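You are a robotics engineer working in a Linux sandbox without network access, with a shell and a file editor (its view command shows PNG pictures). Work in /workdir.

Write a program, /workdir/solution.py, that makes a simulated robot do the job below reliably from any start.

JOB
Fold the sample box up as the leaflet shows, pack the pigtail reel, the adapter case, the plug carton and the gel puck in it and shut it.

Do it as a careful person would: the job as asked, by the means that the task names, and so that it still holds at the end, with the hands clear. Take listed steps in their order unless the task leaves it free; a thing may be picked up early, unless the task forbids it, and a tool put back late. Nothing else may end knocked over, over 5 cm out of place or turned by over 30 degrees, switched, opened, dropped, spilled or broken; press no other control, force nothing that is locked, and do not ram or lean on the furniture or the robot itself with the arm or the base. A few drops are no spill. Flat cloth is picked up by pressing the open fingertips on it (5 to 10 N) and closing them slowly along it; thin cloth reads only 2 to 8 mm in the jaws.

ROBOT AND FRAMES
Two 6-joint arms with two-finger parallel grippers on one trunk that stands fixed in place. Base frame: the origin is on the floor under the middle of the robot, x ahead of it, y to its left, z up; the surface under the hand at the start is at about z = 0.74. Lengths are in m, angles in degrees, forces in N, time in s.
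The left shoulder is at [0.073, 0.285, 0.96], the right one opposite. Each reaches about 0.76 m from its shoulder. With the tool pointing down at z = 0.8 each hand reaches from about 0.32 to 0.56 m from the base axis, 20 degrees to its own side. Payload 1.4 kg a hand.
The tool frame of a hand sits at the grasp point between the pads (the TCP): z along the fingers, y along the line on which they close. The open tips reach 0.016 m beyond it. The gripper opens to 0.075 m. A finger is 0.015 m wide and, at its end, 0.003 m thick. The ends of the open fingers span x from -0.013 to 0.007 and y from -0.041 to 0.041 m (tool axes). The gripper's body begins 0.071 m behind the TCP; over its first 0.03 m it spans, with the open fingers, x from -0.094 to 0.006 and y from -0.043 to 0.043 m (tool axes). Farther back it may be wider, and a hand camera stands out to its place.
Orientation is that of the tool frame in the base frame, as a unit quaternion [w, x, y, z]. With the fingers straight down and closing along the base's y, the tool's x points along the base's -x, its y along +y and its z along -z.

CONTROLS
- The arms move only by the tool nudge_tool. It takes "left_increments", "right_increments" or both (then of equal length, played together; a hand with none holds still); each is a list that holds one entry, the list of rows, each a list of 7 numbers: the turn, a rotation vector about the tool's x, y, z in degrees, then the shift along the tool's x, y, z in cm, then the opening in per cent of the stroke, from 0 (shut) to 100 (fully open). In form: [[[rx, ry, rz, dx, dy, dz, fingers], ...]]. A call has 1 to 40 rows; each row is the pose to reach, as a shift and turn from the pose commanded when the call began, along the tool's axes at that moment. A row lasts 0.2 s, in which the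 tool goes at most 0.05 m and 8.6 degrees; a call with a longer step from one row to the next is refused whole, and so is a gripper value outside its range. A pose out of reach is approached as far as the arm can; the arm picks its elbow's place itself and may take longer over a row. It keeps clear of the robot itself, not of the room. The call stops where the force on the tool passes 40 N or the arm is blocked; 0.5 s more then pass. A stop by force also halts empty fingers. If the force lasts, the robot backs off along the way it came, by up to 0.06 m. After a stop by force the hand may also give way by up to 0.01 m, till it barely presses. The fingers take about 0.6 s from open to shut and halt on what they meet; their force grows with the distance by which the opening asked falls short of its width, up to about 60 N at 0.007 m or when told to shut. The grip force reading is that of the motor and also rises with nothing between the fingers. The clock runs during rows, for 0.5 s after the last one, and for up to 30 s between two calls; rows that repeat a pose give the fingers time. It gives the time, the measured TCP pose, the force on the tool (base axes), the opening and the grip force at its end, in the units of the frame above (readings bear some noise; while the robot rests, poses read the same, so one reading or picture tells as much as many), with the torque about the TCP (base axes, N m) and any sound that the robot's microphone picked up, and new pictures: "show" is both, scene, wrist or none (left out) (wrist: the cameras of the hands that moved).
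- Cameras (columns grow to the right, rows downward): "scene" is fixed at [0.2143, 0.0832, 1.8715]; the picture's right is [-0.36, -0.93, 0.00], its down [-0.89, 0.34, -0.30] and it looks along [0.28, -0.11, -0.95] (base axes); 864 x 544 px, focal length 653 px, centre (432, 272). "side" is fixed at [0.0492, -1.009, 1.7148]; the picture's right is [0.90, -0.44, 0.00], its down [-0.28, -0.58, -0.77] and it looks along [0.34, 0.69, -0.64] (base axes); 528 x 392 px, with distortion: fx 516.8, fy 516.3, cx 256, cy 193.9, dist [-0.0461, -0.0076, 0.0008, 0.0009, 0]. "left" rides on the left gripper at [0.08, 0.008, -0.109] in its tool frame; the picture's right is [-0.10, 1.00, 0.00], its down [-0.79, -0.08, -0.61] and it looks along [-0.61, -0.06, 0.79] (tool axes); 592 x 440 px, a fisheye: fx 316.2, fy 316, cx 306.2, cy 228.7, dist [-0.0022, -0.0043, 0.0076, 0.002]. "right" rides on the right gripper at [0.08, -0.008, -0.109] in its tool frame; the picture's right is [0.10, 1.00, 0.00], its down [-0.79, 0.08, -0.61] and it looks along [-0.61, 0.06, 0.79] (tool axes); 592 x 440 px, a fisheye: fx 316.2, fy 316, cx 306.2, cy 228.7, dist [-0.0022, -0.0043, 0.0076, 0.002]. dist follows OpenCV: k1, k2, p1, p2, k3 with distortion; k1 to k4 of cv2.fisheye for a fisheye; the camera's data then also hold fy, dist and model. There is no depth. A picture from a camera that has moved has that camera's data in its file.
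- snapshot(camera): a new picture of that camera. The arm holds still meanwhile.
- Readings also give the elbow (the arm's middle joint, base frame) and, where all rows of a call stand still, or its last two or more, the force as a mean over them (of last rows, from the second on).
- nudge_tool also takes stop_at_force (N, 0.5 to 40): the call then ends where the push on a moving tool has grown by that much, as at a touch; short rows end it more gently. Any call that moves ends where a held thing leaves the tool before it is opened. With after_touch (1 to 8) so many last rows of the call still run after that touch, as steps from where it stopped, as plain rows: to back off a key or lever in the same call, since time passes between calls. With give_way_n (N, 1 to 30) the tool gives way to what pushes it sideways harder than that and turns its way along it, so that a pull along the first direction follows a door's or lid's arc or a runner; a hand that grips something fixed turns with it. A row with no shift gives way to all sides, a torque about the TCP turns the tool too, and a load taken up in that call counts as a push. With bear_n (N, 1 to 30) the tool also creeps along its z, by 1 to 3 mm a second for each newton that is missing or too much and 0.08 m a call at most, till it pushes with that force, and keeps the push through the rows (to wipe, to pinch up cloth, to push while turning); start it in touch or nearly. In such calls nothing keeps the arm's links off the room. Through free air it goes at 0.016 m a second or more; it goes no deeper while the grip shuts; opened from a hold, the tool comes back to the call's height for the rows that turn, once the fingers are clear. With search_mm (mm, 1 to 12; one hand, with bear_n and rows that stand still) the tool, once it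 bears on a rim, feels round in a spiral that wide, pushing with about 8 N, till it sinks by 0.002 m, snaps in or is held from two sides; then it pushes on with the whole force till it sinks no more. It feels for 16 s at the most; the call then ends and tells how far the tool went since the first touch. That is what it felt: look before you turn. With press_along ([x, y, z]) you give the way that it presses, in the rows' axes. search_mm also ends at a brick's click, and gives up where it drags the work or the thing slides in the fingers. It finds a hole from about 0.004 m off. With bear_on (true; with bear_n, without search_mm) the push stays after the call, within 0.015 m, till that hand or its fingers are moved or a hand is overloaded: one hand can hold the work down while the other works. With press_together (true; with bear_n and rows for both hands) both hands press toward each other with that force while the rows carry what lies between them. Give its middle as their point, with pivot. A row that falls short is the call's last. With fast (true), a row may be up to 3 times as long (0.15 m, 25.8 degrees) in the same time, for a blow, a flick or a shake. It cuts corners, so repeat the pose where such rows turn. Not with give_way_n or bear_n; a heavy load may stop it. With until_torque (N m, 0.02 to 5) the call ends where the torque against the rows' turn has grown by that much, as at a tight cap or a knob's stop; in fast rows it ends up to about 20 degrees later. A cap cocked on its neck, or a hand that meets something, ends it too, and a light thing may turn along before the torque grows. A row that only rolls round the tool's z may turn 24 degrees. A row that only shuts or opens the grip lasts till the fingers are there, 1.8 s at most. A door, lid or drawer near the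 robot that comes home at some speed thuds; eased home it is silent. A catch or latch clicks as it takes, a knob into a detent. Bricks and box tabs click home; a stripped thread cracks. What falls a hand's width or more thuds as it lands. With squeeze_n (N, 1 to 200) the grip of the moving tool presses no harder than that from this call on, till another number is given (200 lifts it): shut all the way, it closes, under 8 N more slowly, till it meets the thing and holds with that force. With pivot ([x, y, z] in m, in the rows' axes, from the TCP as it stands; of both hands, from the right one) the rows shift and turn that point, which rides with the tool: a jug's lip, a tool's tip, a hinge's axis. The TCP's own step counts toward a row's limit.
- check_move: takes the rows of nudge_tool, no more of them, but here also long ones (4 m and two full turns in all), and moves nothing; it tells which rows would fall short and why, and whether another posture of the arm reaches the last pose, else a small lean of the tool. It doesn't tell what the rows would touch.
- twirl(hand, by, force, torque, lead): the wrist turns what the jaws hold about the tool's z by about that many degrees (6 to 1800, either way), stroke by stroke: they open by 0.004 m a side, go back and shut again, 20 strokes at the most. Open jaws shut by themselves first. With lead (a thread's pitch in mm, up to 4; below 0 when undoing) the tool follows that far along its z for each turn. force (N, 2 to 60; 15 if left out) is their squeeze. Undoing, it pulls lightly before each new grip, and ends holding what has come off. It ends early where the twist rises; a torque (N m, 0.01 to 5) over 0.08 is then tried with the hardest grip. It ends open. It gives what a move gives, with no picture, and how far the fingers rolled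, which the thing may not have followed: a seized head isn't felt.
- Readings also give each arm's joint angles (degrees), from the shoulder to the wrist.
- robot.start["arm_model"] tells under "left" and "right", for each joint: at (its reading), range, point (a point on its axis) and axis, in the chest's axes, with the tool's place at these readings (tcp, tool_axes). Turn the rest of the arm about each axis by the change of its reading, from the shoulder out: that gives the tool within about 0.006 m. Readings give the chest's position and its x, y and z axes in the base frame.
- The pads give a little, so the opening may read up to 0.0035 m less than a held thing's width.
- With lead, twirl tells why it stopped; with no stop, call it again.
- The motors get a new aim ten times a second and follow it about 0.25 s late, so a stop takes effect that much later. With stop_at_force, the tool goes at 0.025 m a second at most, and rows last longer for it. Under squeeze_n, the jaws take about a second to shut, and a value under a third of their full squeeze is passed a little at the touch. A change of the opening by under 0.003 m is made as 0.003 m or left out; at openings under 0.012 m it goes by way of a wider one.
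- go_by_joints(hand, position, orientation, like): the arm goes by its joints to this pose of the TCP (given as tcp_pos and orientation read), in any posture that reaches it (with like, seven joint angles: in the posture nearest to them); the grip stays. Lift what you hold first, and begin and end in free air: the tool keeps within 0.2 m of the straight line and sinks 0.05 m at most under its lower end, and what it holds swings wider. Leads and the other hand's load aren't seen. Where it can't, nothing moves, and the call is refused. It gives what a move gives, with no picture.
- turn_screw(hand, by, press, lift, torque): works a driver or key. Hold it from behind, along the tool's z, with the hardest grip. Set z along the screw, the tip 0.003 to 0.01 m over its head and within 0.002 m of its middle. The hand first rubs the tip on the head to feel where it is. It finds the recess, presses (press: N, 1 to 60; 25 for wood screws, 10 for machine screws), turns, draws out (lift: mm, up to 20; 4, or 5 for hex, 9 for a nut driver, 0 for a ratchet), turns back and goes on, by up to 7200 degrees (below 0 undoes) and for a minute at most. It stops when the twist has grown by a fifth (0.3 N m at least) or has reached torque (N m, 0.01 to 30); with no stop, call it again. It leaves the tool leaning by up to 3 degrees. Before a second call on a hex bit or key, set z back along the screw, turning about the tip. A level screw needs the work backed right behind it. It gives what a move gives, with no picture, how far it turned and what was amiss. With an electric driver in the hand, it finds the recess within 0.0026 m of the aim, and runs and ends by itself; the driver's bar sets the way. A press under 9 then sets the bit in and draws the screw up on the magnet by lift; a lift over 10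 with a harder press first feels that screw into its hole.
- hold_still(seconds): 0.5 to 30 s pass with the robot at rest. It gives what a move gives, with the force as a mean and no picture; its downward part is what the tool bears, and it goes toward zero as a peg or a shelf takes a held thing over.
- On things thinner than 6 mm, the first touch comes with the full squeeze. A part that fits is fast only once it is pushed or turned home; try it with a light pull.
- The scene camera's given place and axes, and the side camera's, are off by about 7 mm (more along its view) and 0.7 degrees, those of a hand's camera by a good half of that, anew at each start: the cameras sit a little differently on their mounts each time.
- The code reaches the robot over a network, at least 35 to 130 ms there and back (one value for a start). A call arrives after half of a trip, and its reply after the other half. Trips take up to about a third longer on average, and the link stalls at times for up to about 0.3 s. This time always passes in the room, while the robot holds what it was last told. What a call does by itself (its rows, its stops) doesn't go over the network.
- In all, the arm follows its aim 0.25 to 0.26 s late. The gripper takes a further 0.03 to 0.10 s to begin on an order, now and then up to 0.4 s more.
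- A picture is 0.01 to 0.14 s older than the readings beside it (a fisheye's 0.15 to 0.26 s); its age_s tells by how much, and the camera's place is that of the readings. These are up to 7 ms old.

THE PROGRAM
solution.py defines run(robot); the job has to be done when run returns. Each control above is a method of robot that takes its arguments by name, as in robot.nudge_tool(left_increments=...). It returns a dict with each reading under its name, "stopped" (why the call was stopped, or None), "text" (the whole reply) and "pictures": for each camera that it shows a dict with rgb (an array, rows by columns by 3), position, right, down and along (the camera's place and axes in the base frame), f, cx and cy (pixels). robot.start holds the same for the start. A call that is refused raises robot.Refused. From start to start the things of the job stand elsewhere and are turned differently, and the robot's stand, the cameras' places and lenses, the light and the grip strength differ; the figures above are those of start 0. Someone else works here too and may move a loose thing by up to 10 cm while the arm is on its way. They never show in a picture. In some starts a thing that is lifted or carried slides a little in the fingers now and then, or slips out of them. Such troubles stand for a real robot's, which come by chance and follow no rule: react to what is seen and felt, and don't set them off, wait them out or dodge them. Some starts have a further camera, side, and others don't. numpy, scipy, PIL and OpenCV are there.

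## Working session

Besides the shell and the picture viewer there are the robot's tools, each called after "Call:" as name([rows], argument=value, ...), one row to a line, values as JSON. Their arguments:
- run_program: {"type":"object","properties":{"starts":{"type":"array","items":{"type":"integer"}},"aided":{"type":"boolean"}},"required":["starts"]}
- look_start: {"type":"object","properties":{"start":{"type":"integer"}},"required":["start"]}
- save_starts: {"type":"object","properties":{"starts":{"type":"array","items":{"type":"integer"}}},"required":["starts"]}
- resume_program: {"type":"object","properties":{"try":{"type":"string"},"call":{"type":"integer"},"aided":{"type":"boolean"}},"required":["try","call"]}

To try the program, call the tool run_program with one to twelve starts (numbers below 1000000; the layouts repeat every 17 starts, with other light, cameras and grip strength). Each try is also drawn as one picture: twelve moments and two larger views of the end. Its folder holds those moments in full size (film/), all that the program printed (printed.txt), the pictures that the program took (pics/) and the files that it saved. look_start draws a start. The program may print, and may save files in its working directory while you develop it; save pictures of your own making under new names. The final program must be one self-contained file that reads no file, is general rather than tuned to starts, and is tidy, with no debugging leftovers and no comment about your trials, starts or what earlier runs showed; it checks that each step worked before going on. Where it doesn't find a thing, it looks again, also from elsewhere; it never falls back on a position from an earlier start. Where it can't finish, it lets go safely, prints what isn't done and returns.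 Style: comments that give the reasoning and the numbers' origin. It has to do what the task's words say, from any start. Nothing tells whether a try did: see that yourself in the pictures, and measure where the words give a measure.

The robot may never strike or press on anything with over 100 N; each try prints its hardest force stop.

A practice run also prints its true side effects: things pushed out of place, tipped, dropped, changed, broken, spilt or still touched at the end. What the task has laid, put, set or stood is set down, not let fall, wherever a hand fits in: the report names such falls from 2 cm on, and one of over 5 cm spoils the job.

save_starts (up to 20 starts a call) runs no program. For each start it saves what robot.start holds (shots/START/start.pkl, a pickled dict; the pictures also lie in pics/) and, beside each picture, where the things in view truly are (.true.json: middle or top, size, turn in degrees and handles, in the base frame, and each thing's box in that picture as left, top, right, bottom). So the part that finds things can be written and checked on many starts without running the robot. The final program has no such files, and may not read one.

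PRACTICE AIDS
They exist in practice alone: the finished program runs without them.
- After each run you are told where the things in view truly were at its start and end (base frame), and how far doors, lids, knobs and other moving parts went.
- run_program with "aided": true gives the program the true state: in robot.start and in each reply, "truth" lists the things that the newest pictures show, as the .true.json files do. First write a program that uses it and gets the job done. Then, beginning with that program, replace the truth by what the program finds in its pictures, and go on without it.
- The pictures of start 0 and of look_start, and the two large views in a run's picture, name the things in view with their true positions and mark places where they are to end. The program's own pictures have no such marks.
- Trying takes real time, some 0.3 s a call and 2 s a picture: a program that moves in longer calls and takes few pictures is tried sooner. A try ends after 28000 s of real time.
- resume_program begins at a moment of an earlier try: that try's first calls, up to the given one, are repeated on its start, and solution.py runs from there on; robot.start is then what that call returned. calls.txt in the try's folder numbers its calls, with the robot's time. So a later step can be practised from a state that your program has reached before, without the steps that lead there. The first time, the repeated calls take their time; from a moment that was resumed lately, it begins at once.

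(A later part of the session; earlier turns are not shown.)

```bash
cd /workdir && sed -n 310,508p src/e_fold.py
```

```text
    rig.note("under", hand)
    rig.estimate.expect(ear, 0, 5)
    shut_on_card(rig, hand, bending(rig, G, side, 0.16, ear)(slope, spring(side, slope)))
    rig.estimate.expect(side, slope, 4)


def fold_side(rig, hand):
    """The side is turned by its far ear, whose crease is stiff that way, as far as the wrist goes."""
    s = SIDE_OF[hand]
    side, ear, slope, top = ("side", s), ("ear", s, 1), 35, 132
    place_box(rig, rig.lid_away)
    G = plan_pinch(hand, [rig.place_of(side, {side: a}) for a in (slope, 90, top)], (0.1135 * s, 0.103), -s * X)
    if rig.angle(side) > slope:
        pinch(rig, hand, ear, G, 0.021)
    else:
        press(rig, OTHER[hand], (-0.04 * s, 0.03), 18)
        for force in (8, 11, 13):
            if ear_height(rig, s) < 0.009:
                raise_ear(rig, hand, force)
        if ear_height(rig, s) < 0.009:
            raise Trouble("the ear won't come off the table")
        get_under(rig, hand, G, slope)
        let_up(rig, OTHER[hand])
    crease_over(rig, hand, side, top, bending(rig, G, side, 0.16, ear))
    follow_grip(rig, hand, ear, G)
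    rig.estimate.expect(ear, 8, 8)
    unhand(rig, hand, 0.021, 0.04)


def lay_over(rig, hand):
    """Presses the side farther over with a fingertip, so that it comes to stand upright by itself.

    On a side that leans out, the ears stand too high for the front wall to roll over them. Each push starts
    from where the finger has got to; one that ran ahead of the soft arm would slide down and lose its lever.
    From 135 degrees on the ears meet the flat walls and are bent back, so it goes only a little farther."""
    def leg(angle, force=0.0, clear=0.0):
        P = rig.place_of(side, {side: angle})
        T = tool(turn(-10 * Y) @ -UP, -X, apply(P, [0.1265 * s, 0, -0.003 - clear]))
        return Leg(T, 0, force * P[:3, 2], 0.01)

    def reached():
        """The fingertip trails the card's middle by 2 mm, which is 3 degrees."""
        x, _, z = apply(inv(rig.estimate.box()) @ rig.arms[hand].pose(), TIP)
        return np.degrees(np.arctan2(z - CARD / 2, s * x - 0.0915)) + 3

    s = SIDE_OF[hand]
    side, force, top = ("side", s), 3, 143
    travel(rig, hand, leg(rig.angle(side), clear=0.02).pose, 0)
    home_in(rig, hand, lambda: leg(rig.angle(side), clear=0.016).pose, 0.003)
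    angle = rig.angle(side)
    while angle < top and force < 12:
        rig.go(hand, leg(min(top + 6, angle + 12), force))
        before, angle = angle, reached()
        force += angle < before + 5
    rig.call("hold_still", seconds=4)
    rig.note(f"over {angle:.0f} {force}", hand)
    # Straight up, since the edge slips past a finger that follows it back, which then drags the side outward.
    rig.go(hand, leg(angle), Leg(shift(0.055 * UP) @ leg(angle).pose, step=0.008))
    rig.estimate.expect(side, max(rig.angle(side), SET * angle), 5)
    rig.estimate.box_touched()
    rig.look(hand, each(side, 65, 105), *[each(("ear", s, end), -40, 20) for end in (-1, 1)])
    rig.note("laid over", hand)


def fold_ear(rig, hand, end):
    """At the near ear the wrist can't roll all the way, so the hand comes already turned into the fold.

    It leans towards the crease, which keeps it 3 cm off the hand that holds the box down.
    An ear that springs back to less than 80 degrees stands out over the next wall's crease and jams it."""
    s, top = SIDE_OF[hand], 141
    ear = ("ear", s, end)
    ahead = max(0, 40 - rig.angle(ear)) * (end < 0)
    G = plan_pinch(hand, [rig.place_of(ear, {ear: a}) for a in np.linspace(rig.angle(ear) + ahead, top, 6)],
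                   (0.1135 * s, 0.105 * end), end * Y * sin(15) - s * X * cos(15), range(-9, 10, 3))
    pinch(rig, hand, ear, G, 0.021, 0.05, ahead)
    crease_over(rig, hand, ear, top, bending(rig, G, ear))
    check_card(rig, hand)
    rig.estimate.box_touched()
    unhand(rig, hand, 0.021)
    rig.look(hand)


def fold_ears(rig, hand):
    """The side lifts the box against the hand that holds it down, so that one presses lightly until the ears' turn."""
    s = SIDE_OF[hand]
    place_box(rig, rig.lid_away)
    press(rig, OTHER[hand], (-0.04 * s, 0), 9, 29)
    for _ in range(2):
        if rig.angle(("side", s)) < 81 and max(rig.angle(("ear", s, end)) for end in (-1, 1)) < 55:
            lay_over(rig, hand)
    rig.go(OTHER[hand], Leg(rig.arms[OTHER[hand]].aimed_pose(), push=-16 * UP))
    for end in (1, -1):
        if rig.angle(("ear", s, end)) < 70:
            fold_ear(rig, hand, end)
    let_up(rig, OTHER[hand])


# ---------------------------------------------------------------- steps 4 and 5: the front wall

def tilted(rig, angle):
    """The box with its front lifted, resting on the end of the flat lid."""
    return rig.estimate.box() @ about(0.3 * Y, -angle * X)


def take_front(rig, G):
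    """The right hand tilts the box, so that the left one can take the flat front wall."""
    held = take_wall(rig, "right", ("side", 1), [tilted(rig, 0), tilted(rig, 15)])
    grip = frames(rig.estimate.angles())["side", 1] @ held
    rig.go("right", *[Leg(tilted(rig, a) @ grip) for a in (3, 7, 11, 15)])
    try:
        T = rig.arms["right"].pose() @ inv(grip) @ frames(rig.estimate.angles())["front"] @ G
        travel(rig, "left", T @ shift(-0.085 * UP), 0.06)
        check_card(rig, "right")
        rig.go("left", Leg(T, step=0.015))
        shut_on_card(rig, "left", Leg(T))
    except Trouble:
        let_go(rig, ["left"])
        rig.go("right", Leg(tilted(rig, 0) @ grip, step=0.012))
        raise
    unhand(rig, "right", 0.025, 0.04)
    park(rig, "right")
    rig.go("left", bending(rig, G, "front", 0.15)(30, spring("front", 30))._replace(step=0.012))
    rig.estimate.expect("front", 30, 4)


def raise_front(rig):
    top = 94  # the ears stop the wall at 92 degrees
    place_box(rig, LID_RIGHT)
    park(rig, "left")
    places = [rig.place_of("front", {"front": a}) for a in (30, 60, top)] + [tilted(rig, 15)]
    # The fingers flare to one side, and have to pass between the ears.
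    G = plan_pinch("left", places, (0, -0.109), Y, range(-10, 11, 5)) @ shift(0.008 * X)
    if rig.angle("front") < 22:
        take_front(rig, G)
    else:
        pinch(rig, "left", "front", G, 0.065)
    crease_over(rig, "left", "front", top, bending(rig, G, "front", 0.15))
    follow_grip(rig, "left", "front", G)
    unhand(rig, "left", 0.065, 0.04)


def curl_front(rig):
    """Of two creases in a row only one ever yields, since it grows softer as it does.

    The fingertips lie on the narrow top strip, so that the top crease is the one; the grip is light, so
    that a card taken too deep slides out as far as it must."""
    def angles(roll):
        return {"front": np.interp(roll, (0, 20), (51, 45)), "top": roll}

    def leg(roll, torque):
        """A push straight down on the top crease keeps that torque off the front wall's foot."""
        T = rig.place_of("inner", angles(roll)) @ G
        return turning(T, rig.place_of("top", angles(roll)), "top", torque, 1 + 15 * torque)

    def reached():
        """If the card doesn't slide, the wall stands up instead, which lifts the fingertips: it is 45 mm high."""
        height = apply(rig.arms["left"].pose(), TIP)[2] - TABLE - CARD / 2
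        return min(top, top + 45 - np.degrees(np.arcsin(min(1, height / 0.045))))

    top = 92
    place_box(rig, LID_RIGHT)
    # A second pinch may lie farther out on the strip, since the crease that has yielded before is the softer one.
    G = plan_pinch("left", [rig.place_of("inner", angles(roll)) for roll in (0, top / 2, top)],
                   (0, -0.1245 if "top" in rig.rests else -0.123), Y, range(-20, 21, 5))
    pinch(rig, "left", "top", G, 0.052)
    crease_over(rig, "left", "top", top, leg, reached=reached, squeeze_n=25, sliding=True)
    rig.estimate.expect("front", 45, 8)
    follow_grip(rig, "left", "inner", G)
    unhand(rig, "left", 0.052, 0.04)


def from_front(rig, tilt, outer, width, push=(0, 0), **more):
    """The left hand's leg with its outer fingertip at a point of the box and the inner one `width` from it.

    The hand leans out over the front wall by `tilt`, and the fingers push inward and upward."""
    B, z = rig.estimate.box(), Y * sin(tilt) - UP * cos(tilt)
    T = B @ tool(z, X, outer + width / 2 * np.cross(X, z))
    return Leg(T, width, B[:3, :3] @ np.array([0, *push]), 0.008)._replace(**more)


def astride_front(rig, tilt, width, height, push=(0, 0), front=90, clear=0.0, **more):
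    """The outer fingertip is on the front wall, at a height over its foot."""
    outer = apply(frames({"front": front})["front"], [0, -0.0765 - height, -clear])
    return from_front(rig, tilt, outer, width, push, **more)


# Tilt, width, height and push that keep the inner fingertip some 30 mm down the inner wall, while first the
# top crease and then the inner one fold over the ears. The pushes are the creases' own.
ROLL = ((58, 0.048, 0.03, (5, -1)), (46, 0.048, 0.028, (4, -4)), (34, 0.046, 0.025, (3, -6)),
        (23, 0.043, 0.022, (2, -8)), (13, 0.04, 0.018, (2, -9)), (4, 0.033, 0.015, (3, -7)),
        (-2, 0.026, 0.014, (4, -3)))
# The creases' angles once the tabs are in, from where the slots lie.
LOCKED = {"front": 89.5, "top": 82, "inner": 98, ("side", -1): 89, ("side", 1): 89, ("ear", -1, -1): 90,
          ("ear", 1, -1): 90}


def roll_front(rig):
    """With the jaws wide open, one finger first gets under the sloping front wall and stands it up.
```

```bash
cd /workdir && cat src/c_robot.py
```

```text
# ---------------------------------------------------------------- moving the soft arms

class Trouble(Exception):
    """A step has not worked."""


# A leg of a move: where the tool is truly to go, the jaws' gap, the force that the point `at` is to
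# push with there, the length of a row, the number of rows to stay on for, and the torque to turn with.
Leg = namedtuple("Leg", "pose gap push step wait at twist", defaults=(None, ZERO, 0.02, 0, TIP, ZERO))

STIFFNESS = np.array([80, 80, 80, 10, 10, 10.0])  # N m per radian, from how far the joints yield to a push
LAG = np.array([[-0.35, -1.35, -1.0, -0.9, -0.8, -0.6], [0.35, 1.0, 0.7, 0.8, 0.6, 0.6]])  # by friction, each way
SLACK = 0.125  # an arm 0.15 m from its command counts as blocked


def read_pose(reply, hand):
    return pose(Rotation.from_quat(np.roll(reply[hand + "_orientation"], -1)).as_matrix(), reply[hand + "_tcp_pos"])


def steps_between(A, B, length, degrees):
    D = inv(A) @ B
    return int(np.ceil(max(np.linalg.norm(D[:3, 3]) / length, np.linalg.norm(turn_of(D)) / degrees, 1e-3)))


class Arm:
    """Turns true poses and forces into rows that allow for the joints' offsets, friction and give."""

    def __init__(self, hand, start, estimate):
        self.hand, self.estimate = hand, estimate
        self.command = self.reading = read_pose(start, hand)
        self.gap = self.gap_read = start[hand + "_finger_gap"]
        self.push, self.lead, self.lag, self.adrift = np.zeros(6), np.zeros(6), LAG, False
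        self.aim = self.read_joints()
        pic = start["pictures"][hand]
        self.given_mount = inv(self.reading) @ camera_pose(pic)
        self.mount = fit_mount(pic, self.given_mount, self.gap)

    def read_joints(self):
        return joints(self.hand, self.reading)[0]

    def true_joints(self):
        return self.read_joints() + self.estimate.offsets(self.hand)

    def pose(self):
        return tool_at(self.hand, self.true_joints())

    def aimed_pose(self):
        return tool_at(self.hand, self.aim + self.estimate.offsets(self.hand))

    def trim(self):
        """At rest in free air: learns from its miss how far each joint trails its command that way."""
        miss = self.aim - self.read_joints()
        self.lag = np.clip(self.lag + 0.7 * miss * (self.lead == self.lag), LAG - 0.8, LAG + 0.8)
        self.aim, self.lead = self.read_joints(), self.lead + miss

    def row(self, q, gap, push, at):
        """The pose to command so that the joints truly come to q."""
        before, self.aim = self.aim, q - self.estimate.offsets(self.hand)
        self.lead = np.clip(self.lead + 8 * (self.aim - before), *self.lag)
        give, plain = np.degrees(torques(self.hand, q, at, push) / STIFFNESS), tool_at(self.hand, self.aim)
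        for share in np.arange(1, 0, -0.05):
            T = tool_at(self.hand, np.clip(self.aim + self.lead + share * give, LOW + 2, HIGH - 2))
            if np.linalg.norm(T[:3, 3] - plain[:3, 3]) < SLACK:
                break
        self.gap, self.push = self.gap if gap is None else gap, push
        return T, self.gap

    def rows(self, legs):
        """Straight lines to legs that name a pose; a sweep of the joints to those that name six angles."""
        rows = []
        for leg in legs:
            q0, A, push = self.aim + self.estimate.offsets(self.hand), self.aimed_pose(), self.push
            more = np.r_[leg.push, leg.twist] - push
            if leg.pose.ndim == 1:
                n = max(steps_between(A, tool_at(self.hand, leg.pose), leg.step, 7), int(abs(leg.pose - q0).max() / 7))
                path = [q0 + (leg.pose - q0) * (i + 1) / n for i in range(n)]
            else:
                n = max(steps_between(A, leg.pose, leg.step, 6), int(np.linalg.norm(more) / 4))
                path, margins = zip(*(joints(self.hand, between(A, leg.pose, (i + 1) / n)) for i in range(n)))
                if min(margins) < -4:
                    raise Trouble(f"a pose is out of the {self.hand} hand's reach")
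            rows += [self.row(q, leg.gap, push + more * (i + 1) / n, leg.at) for i, q in enumerate(path)]
            rows += rows[-1:] * leg.wait
        return rows

    def increments(self, rows):
        """Rows as nudge_tool takes them, from the pose now commanded."""
        steps = [(inv(self.command) @ T, min(100, 100 * gap / STROKE)) for T, gap in rows]
        return [[np.r_[turn_of(D), 100 * D[:3, 3], opening].tolist() for D, opening in steps]]


def split(start, rows):
    """Cuts rows that are longer than nudge_tool allows."""
    result = []
    for T, gap in rows:
        parts = steps_between(start, T, 0.049, 8.5)
        result += [(between(start, T, (j + 1) / parts), gap) for j in range(parts)]
        start = T
    return result


class Rig:
    """The robot with what is known of it and of the box."""

    def __init__(self, robot):
        self.robot, self.estimate = robot, Estimate()
        self.arms = {hand: Arm(hand, robot.start, self.estimate) for hand in HANDS}
        self.reply, self.items, self.rests, self.clicks = robot.start, make_items(), {}, 0
        self.stand = self.lid_away = None

    def call(self, control, **arguments):
        try:
            reply = getattr(self.robot, control)(**arguments)
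        except self.robot.Refused as refusal:
            raise Trouble(refusal) from refusal
        if "time" in reply:
            self.reply = reply
            self.clicks += sum(line.count("click") for line in reply["text"].splitlines() if line.startswith("heard"))
            for hand, arm in self.arms.items():
                before = arm.read_joints()
                arm.reading, arm.gap_read = read_pose(reply, hand), reply[hand + "_finger_gap"]
                travel = np.linalg.norm(arm.read_joints() - before)
                if travel > 0.3:
                    self.estimate.arm_moved(hand, travel)
        return reply

    def has_let_up(self, hand):
        """An overload between two calls acts as a stop of which no reply tells, except that a hard push is gone."""
        return -self.arms[hand].push[2] > 8 and np.linalg.norm(self.reply[hand + "_contact_force"]) < 4

    def move(self, legs, sliding=False, **options):
        """Plays each hand's legs together; raises Trouble where the robot stops them.

        The robot also stops where card slides out from between the fingers; with `sliding` the move
        then goes on. A stop takes the push off both hands, so the other one is told its pose again."""
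        try:
            rows = {hand: self.arms[hand].rows(legs[hand]) for hand in legs}
            while any(rows.values()):
                rows = {hand: split(self.arms[hand].command, rows[hand]) for hand in rows}
                count = max(map(len, rows.values()))
                rows = {hand: rest + rest[-1:] * (count - len(rest)) for hand, rest in rows.items()}
                arguments = {hand + "_increments": self.arms[hand].increments(rows[hand][:40]) for hand in rows}
                reply, done = self.call("nudge_tool", show="none", **arguments, **options), 40
                for hand in rows:
                    self.arms[hand].command = rows[hand][:40][-1][0]
                    self.arms[hand].adrift |= "out of reach" in reply["text"]
                if reply["stopped"]:
                    for hand, arm in self.arms.items():
                        rows.setdefault(hand, [(arm.command, arm.gap)] * count)
                        arm.command = arm.reading
                    if not (sliding and "left the tool" in reply["stopped"]):
                        raise Trouble(reply["stopped"])
                    done = min(done, count - 1, *map(int, re.findall(r"row (\d+)", reply["stopped"])))
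                elif any(self.has_let_up(hand) for hand in HANDS if hand not in rows):
                    for arm in self.arms.values():
                        arm.command, arm.adrift = arm.reading, True
                    raise Trouble("the hand that held the box down has let up")
                if max(map(float, re.findall(r"short by ([\d.]+) m", reply["text"])), default=0) > 0.008:
                    raise Trouble("an arm fell short of its pose")
                rows = {hand: rest[done:] for hand, rest in rows.items()}
        except Trouble:
            for arm in self.arms.values():
                arm.aim, arm.push, arm.lead = arm.read_joints(), np.zeros(6), np.zeros(6)
            raise

    def anchor(self, hand):
        """Rows count from the last command, which isn't known after one that fell short; this sets it anew."""
        arm = self.arms[hand]
        T = tool_at(hand, arm.aim + arm.lead)
        self.note(f"!! anchor {np.round(arm.aim - arm.read_joints(), 1)}")
        self.call("go_by_joints", hand=hand, position=T[:3, 3].tolist(),
                  orientation=np.roll(Rotation.from_matrix(T[:3, :3]).as_quat(), 1).tolist())
        arm.command, arm.adrift = T, False

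    def go(self, hand, *legs, **options):
        self.move({hand: legs}, **options)

    def picture(self, camera, settle=True):
        """A fisheye's picture is up to 0.26 s old, so the arm first comes to rest."""
        if settle and camera in HANDS:
            self.call("hold_still", seconds=0.5)
        pic = dict(self.call("snapshot", camera=camera)["pictures"][camera])
        if camera in HANDS:
            arm = self.arms[camera]
            pic.update(hand=camera, mount=arm.mount, joints=joints(camera, camera_pose(pic) @ inv(arm.given_mount))[0])
        return pic

    def look(self, camera, *doubts):
        """Brings the estimate up to date. Each doubt lists options for creases that may not be as expected."""
        pic = self.picture(camera)
        for options in doubts:
            self.estimate.reconsider([pic], options)
        self.estimate.update(pic)
        return pic

    def angle(self, crease):
        return self.estimate.angles()[crease]

    def place_of(self, panel="base", angles=()):
        """The motion that takes a panel from the flat blank to the table, with these creases changed."""
        return self.estimate.box() @ frames({**self.estimate.angles(), **dict(angles)})[panel]


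# Corners of the gripper's body, of its wider rail, of the wrist and of the camera.
HULL = np.array([(x, s * y, z) for s in (-1, 1) for x, y, z in (
    (-0.094, 0.043, -0.071), (0.006, 0.043, -0.071), (-0.094, 0.055, -0.1), (0.006, 0.055, -0.1),
    (-0.085, 0.04, -0.2), (0.0, 0.04, -0.2), (0.1, 0.02, -0.1))])


def ease(hand, poses):
    """The least room along these poses, in degrees to a joint's limit or in mm round the hand's body.

    Besides the table there are the robot's own beam and trunk, with the margin that check_move keeps round them."""
    def room(T):
        x, y, z = apply(T, HULL).T
        gaps = z - TABLE - 0.006, np.maximum(x - 0.175, z - 0.885), np.maximum(x - 0.03, abs(y) - 0.13)
        return min(joints(hand, T)[1] - 2, 1000 * np.min(gaps))

    return min(map(room, poses))


def easiest(hand, options, poses_of, cost=lambda option: 0):
    """The option whose poses leave 12 degrees of room, or come nearest to that, at the least cost."""
    best = max(reversed(options), key=lambda option: min(12, ease(hand, poses_of(option))) - cost(option))
    if ease(hand, poses_of(best)) < 0:
        raise Trouble(f"the {hand} hand can't reach")
    return best


def headroom(rig):
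    """The height over the table at which the fingertips clear the box."""
    return max(0.09, rig.estimate.rim()[:, 2].max() - TABLE + 0.04)


def travel(rig, hand, T, gap=None):
    """Goes up, sweeps across by the joints and comes down to T."""
    def raised(T):
        """High up, the arm reaches only with the fingers pitched outward."""
        tip = apply(T, TIP)
        lift, across = shift(max(0, TABLE + headroom(rig) - tip[2]) * UP), unit(np.cross(tip - shoulder(hand), UP))
        options = [lift @ about(tip, pitch * across) @ T for pitch in (0, 6, -6, 12, -12, 18, 24, 30, 36)]
        return max(options, key=lambda option: min(joints(hand, option)[1], joints(hand, T)[1], 6))

    up = Leg(raised(rig.arms[hand].aimed_pose()), step=0.035)
    rig.go(hand, up, Leg(joints(hand, raised(T))[0], gap, step=0.04), Leg(T, step=0.025))


def park(rig, hand):
    """Beside the work and out of the scene camera's way, with the hand's own camera turned a little towards it."""
    arm, R = rig.arms[hand], turn(-18 * SIDE[hand] * UP)
    T = tool(R @ [0.26, 0, -1], -R[:, 0], [0.33, 0.34 * SIDE[hand], TABLE + 0.17])
    if steps_between(arm.aimed_pose(), T, 0.02, 6) > 1:
        travel(rig, hand, T, STROKE)
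    if arm.adrift or abs(arm.aim - arm.read_joints())[:3].max() > 1.6:
        rig.anchor(hand)


def home_in(rig, hand, target, within=0.002):
    """Looks and corrects in free air until the fingertips stand at target(), which follows the estimate.

    Friction leaves a free hand up to 0.011 m off its aim; one that is much farther off mustn't be driven on.
    Creases that are 10 degrees off put an edge 0.009 m off; beyond that the box must have been moved."""
    arm = rig.arms[hand]
    for _ in range(3):
        if not rig.estimate.explains(rig.look(hand), 0.009):
            raise Trouble("the box isn't as it was last seen")
        if np.linalg.norm(apply(arm.pose(), TIP) - apply(arm.aimed_pose(), TIP)) > 0.02:
            raise Trouble(f"the {hand} hand has met something on its way")
        if np.linalg.norm(apply(arm.pose(), TIP) - apply(target(), TIP)) < within:
            return
        arm.trim()
        rig.go(hand, Leg(target()))


def let_go(rig, hands=HANDS):
    """Takes the push off the hands, opens them a little and backs each out along its fingers."""
    hands = [hand for hand in hands if rig.arms[hand].pose()[2, 3] < TABLE + headroom(rig) + 0.02]
    for hand in hands:
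        arm = rig.arms[hand]
        with suppress(Trouble):
            rig.go(hand, Leg(arm.pose()), Leg(arm.pose(), max(0.03, arm.gap_read + 0.008), wait=2), sliding=True)
    for hand in hands:
        for _ in range(3):
            with suppress(Trouble):
                rig.go(hand, Leg(rig.arms[hand].aimed_pose() @ shift(-0.02 * UP), step=0.01), sliding=True)


def stand_back(rig):
    """Parks the hands; one that the other was in the way of gets a second turn."""
    for hand in 2 * HANDS:
        with suppress(Trouble):
            park(rig, hand)


def views(rig):
    """Pictures from above and from the parked hands, then from each hand at other places, as long as wanted."""
    stand_back(rig)
    for camera in ("scene", *HANDS):
        yield rig.picture(camera)
    for x, y in ((0.3, 0.42), (0.46, 0.42), (0.44, 0.14), (0.3, 0.12)):
        for hand in HANDS:
            place = np.array([x, y * SIDE[hand], TABLE + 0.2])
            outward = unit((place - shoulder(hand)) * [1, 1, 0])
            with suppress(Trouble):
                travel(rig, hand, tool(0.5 * outward - UP, -outward, place))
                pic = rig.picture(hand)
                park(rig, hand)
                yield pic


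def survey(rig, *doubts, known=True):
    """Stands back and finds the box and the creases in doubt afresh; gives the three pictures.

    Where that doesn't explain the picture from above, the box is sought anywhere and every crease is doubted."""
    def refind(pic):
        T = find_box(pic, estimate.camera(pic), estimate.angles(), estimate.box() if known else None)
        if T is not None:
            estimate.put_box(T, 8, 3)
        return T is not None

    stand_back(rig)
    estimate, pics = rig.estimate, [rig.picture(camera, settle=camera == "left") for camera in ("scene", *HANDS)]
    for attempt in range(4):
        if not (refind(pics[0]) or any(map(refind, views(rig)))):
            raise Trouble("the box can't be found")
        # The creases are judged from a closer fit, made on a copy so that no picture counts twice.
        closer = copy.deepcopy(estimate)
        closer.update(pics[0])
        for options in doubts:
            closer.reconsider(pics, options)
            for crease in options[0]:
                estimate.expect(crease, closer.angles()[crease], 4)
        if closer.explains(pics[0]):
            break
        if attempt == 1:
            known, doubts = False, (*doubts, *[each(crease, 0, 100) for crease in Estimate.CREASE])
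    else:
        raise Trouble("the box doesn't look as it should")
    for pic in pics:
        estimate.update(pic)
    rig.note("survey", pics=pics)
    return pics


def each(crease, low, high):
    return [{crease: angle} for angle in range(low, high + 1, 5)]


def until(rig, what, step, done, *doubts, tries=4):
    """Does a step and looks at the outcome, again and again until it is done."""
    for _ in range(tries):
        if done():
            return
        try:
            step()
        except Trouble as trouble:
            print(f"While {what}: {trouble}.")
            let_go(rig)
        survey(rig, *doubts)
    if not done():
        raise Trouble(f"{what} hasn't worked")
```

```bash
cd /workdir && cat src/a_geom.py && ls runs | tail -30
```

```text
"""Folds the sample box as its leaflet shows, packs the four items into it and shuts it.

The items are first set aside to make room. Each crease is then bent well past its place, since the card springs
back, and the box is turned on the mat in between so that the wrists can follow. A Kalman filter fits the
outline of a jointed model of the box to every picture; it thereby also learns by how much the soft arms and
the cameras stand off their readings. Each step ends with a look from a distance, and is repeated if need be.
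"""
import copy
import re
from collections import namedtuple
from contextlib import suppress

import cv2
import numpy as np
from scipy.spatial import KDTree
from scipy.spatial.transform import Rotation

# ---------------------------------------------------------------- geometry
# Lengths are in m, angles in degrees, poses are 4 x 4 matrices.

TABLE = 0.74
HANDS = ("left", "right")
OTHER = {"left": "right", "right": "left"}
SIDE = {"left": 1, "right": -1}  # the sign of y at that hand's shoulder
X, Y, UP = np.eye(3)
ZERO = np.zeros(3)


def sin(a):
    return np.sin(np.radians(a))


def cos(a):
    return np.cos(np.radians(a))


def unit(v):
    return np.asarray(v, float) / np.linalg.norm(v)


def wrap(a, period=360):
    return (a + period / 2) % period - period / 2


def turn(vector):
    """Rotation matrix of a rotation vector."""
    return cv2.Rodrigues(np.radians(np.asarray(vector, float)))[0]


def turn_of(R):
    return np.degrees(Rotation.from_matrix(R[:3, :3]).as_rotvec())


def pose(R=np.eye(3), p=ZERO):
    T = np.eye(4)
    T[:3, :3], T[:3, 3] = R, p
    return T


def shift(p):
    return pose(p=p)


def inv(T):
    return pose(T[:3, :3].T, -T[:3, :3].T @ T[:3, 3])


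def apply(T, points):
    return np.asarray(points) @ T[:3, :3].T + T[:3, 3]


def about(point, vector):
    """The motion that turns by a rotation vector about a point."""
    R = turn(vector)
    return pose(R, point - R @ point)


def on_table(x, y, yaw):
    return pose(turn(yaw * UP), [x, y, TABLE])


def yaw_of(T):
    return np.degrees(np.arctan2(T[1, 0], T[0, 0]))


def between(A, B, t):
    return pose(A[:3, :3] @ turn(t * turn_of(inv(A) @ B)), (1 - t) * A[:3, 3] + t * B[:3, 3])


# ---------------------------------------------------------------- the arms
# Link lengths and joint ranges are those of robot.start["arm_model"], in closed form.

LOW = np.array([-148, -88, 2, -88, 2, -118.0])
HIGH = np.array([173, 118, 175, 88, 178, 118.0])
UPPER, FORE, KINK, NECK = 0.264, 0.2523, 13.76, 0.074
WRIST = np.array([-0.044, 0, -0.1664])  # where the last two axes meet, in the tool frame
TIP = np.array([0.001, 0, 0.016])  # the middle of the fingers' ends
STROKE = 0.075


def shoulder(hand):
    return np.array([0.06, 0.3 * SIDE[hand], 0.96])


def links(hand, q):
    """Shoulder, elbow, forearm's end, wrist, the axes of the neck between them, tool pose."""
    s = -SIDE[hand]
    A = turn(s * q[0] * UP)
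    S = shoulder(hand) + 0.02 * A[:, 0]
    E = S + UPPER * A @ turn(q[1] * Y)[:, 2]
    F = E + FORE * A @ turn((q[1] + q[2] - KINK) * Y)[:, 2]
    N = A @ turn((q[1] + q[2] + q[3]) * Y)
    W = F + NECK * N[:, 2]
    R = N @ turn(s * (q[4] - 90) * X) @ turn(s * q[5] * UP)
    return S, E, F, W, N, pose(R, W - R @ WRIST)


def tool_at(hand, q):
    return links(hand, q)[-1]


def joints(hand, T):
    """Joint angles for a tool pose, and how far the tightest is from its limit (< 0: out of reach)."""
    s = -SIDE[hand]
    W = apply(T, WRIST) - shoulder(hand)
    az = np.arctan2(W[1], W[0])
    M = turn(-np.degrees(az) * UP) @ T[:3, :3]
    pitch = np.arctan2(M[0, 2], M[2, 2]) % (2 * np.pi)
    r = np.hypot(W[0], W[1]) - 0.02 - NECK * np.sin(pitch)
    z = W[2] - NECK * np.cos(pitch)
    d = np.hypot(r, z)
    bend = np.arccos(np.clip((d * d - UPPER**2 - FORE**2) / (2 * UPPER * FORE), -1, 1))
    q2 = np.arctan2(r, z) - np.arctan2(FORE * np.sin(bend), UPPER + FORE * np.cos(bend))
    q3 = bend + np.radians(KINK)
    q5 = np.pi / 2 + s * np.arcsin(np.clip(-M[1, 2], -1, 1))
    q = np.degrees([s * az, q2, q3, pitch - q2 - q3, q5, s * np.arctan2(M[1, 0], M[1, 1])])
    return q, min((q - LOW).min(), (HIGH - q).min(), (UPPER + FORE - d) * 1000)


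def torques(hand, q, point, push):
    """Joint torques that make a point of the tool push with this force and torque (six numbers)."""
    s = -SIDE[hand]
    S, E, F, W, N, T = links(hand, q)
    axes = np.array([s * UP, N[:, 1], N[:, 1], N[:, 1], s * N[:, 0], s * T[:3, 2]])
    return np.cross(axes, apply(T, point) - [shoulder(hand), S, E, F, W, W]) @ push[:3] + axes @ push[3:]


def finger(side, gap):
    """The end of one finger's pad, in the tool frame."""
    return TIP + side * gap / 2 * Y


def tool(z, camera, place, point=TIP):
    """The tool pose with the fingers along z, the camera towards `camera` and `point` at `place`."""
    z = unit(z)
    x = unit(camera - z * (z @ camera))
    R = np.c_[x, np.cross(z, x), z]
    return pose(R, place - R @ point)
087_start116
087_start118
088_start115
089_start115
090_start115
091_start106
091_start123
092_start123
093_start204
093_start205
093_start206
093_start207
093_start208
093_start209
093_start210
093_start211
093_start212
094_start210
095_start205
095_start206
095_start208
095_start210
096_start210
097_start210
098_start210
099_start210
100_start210
101_start210
102_start210
103_start210
```

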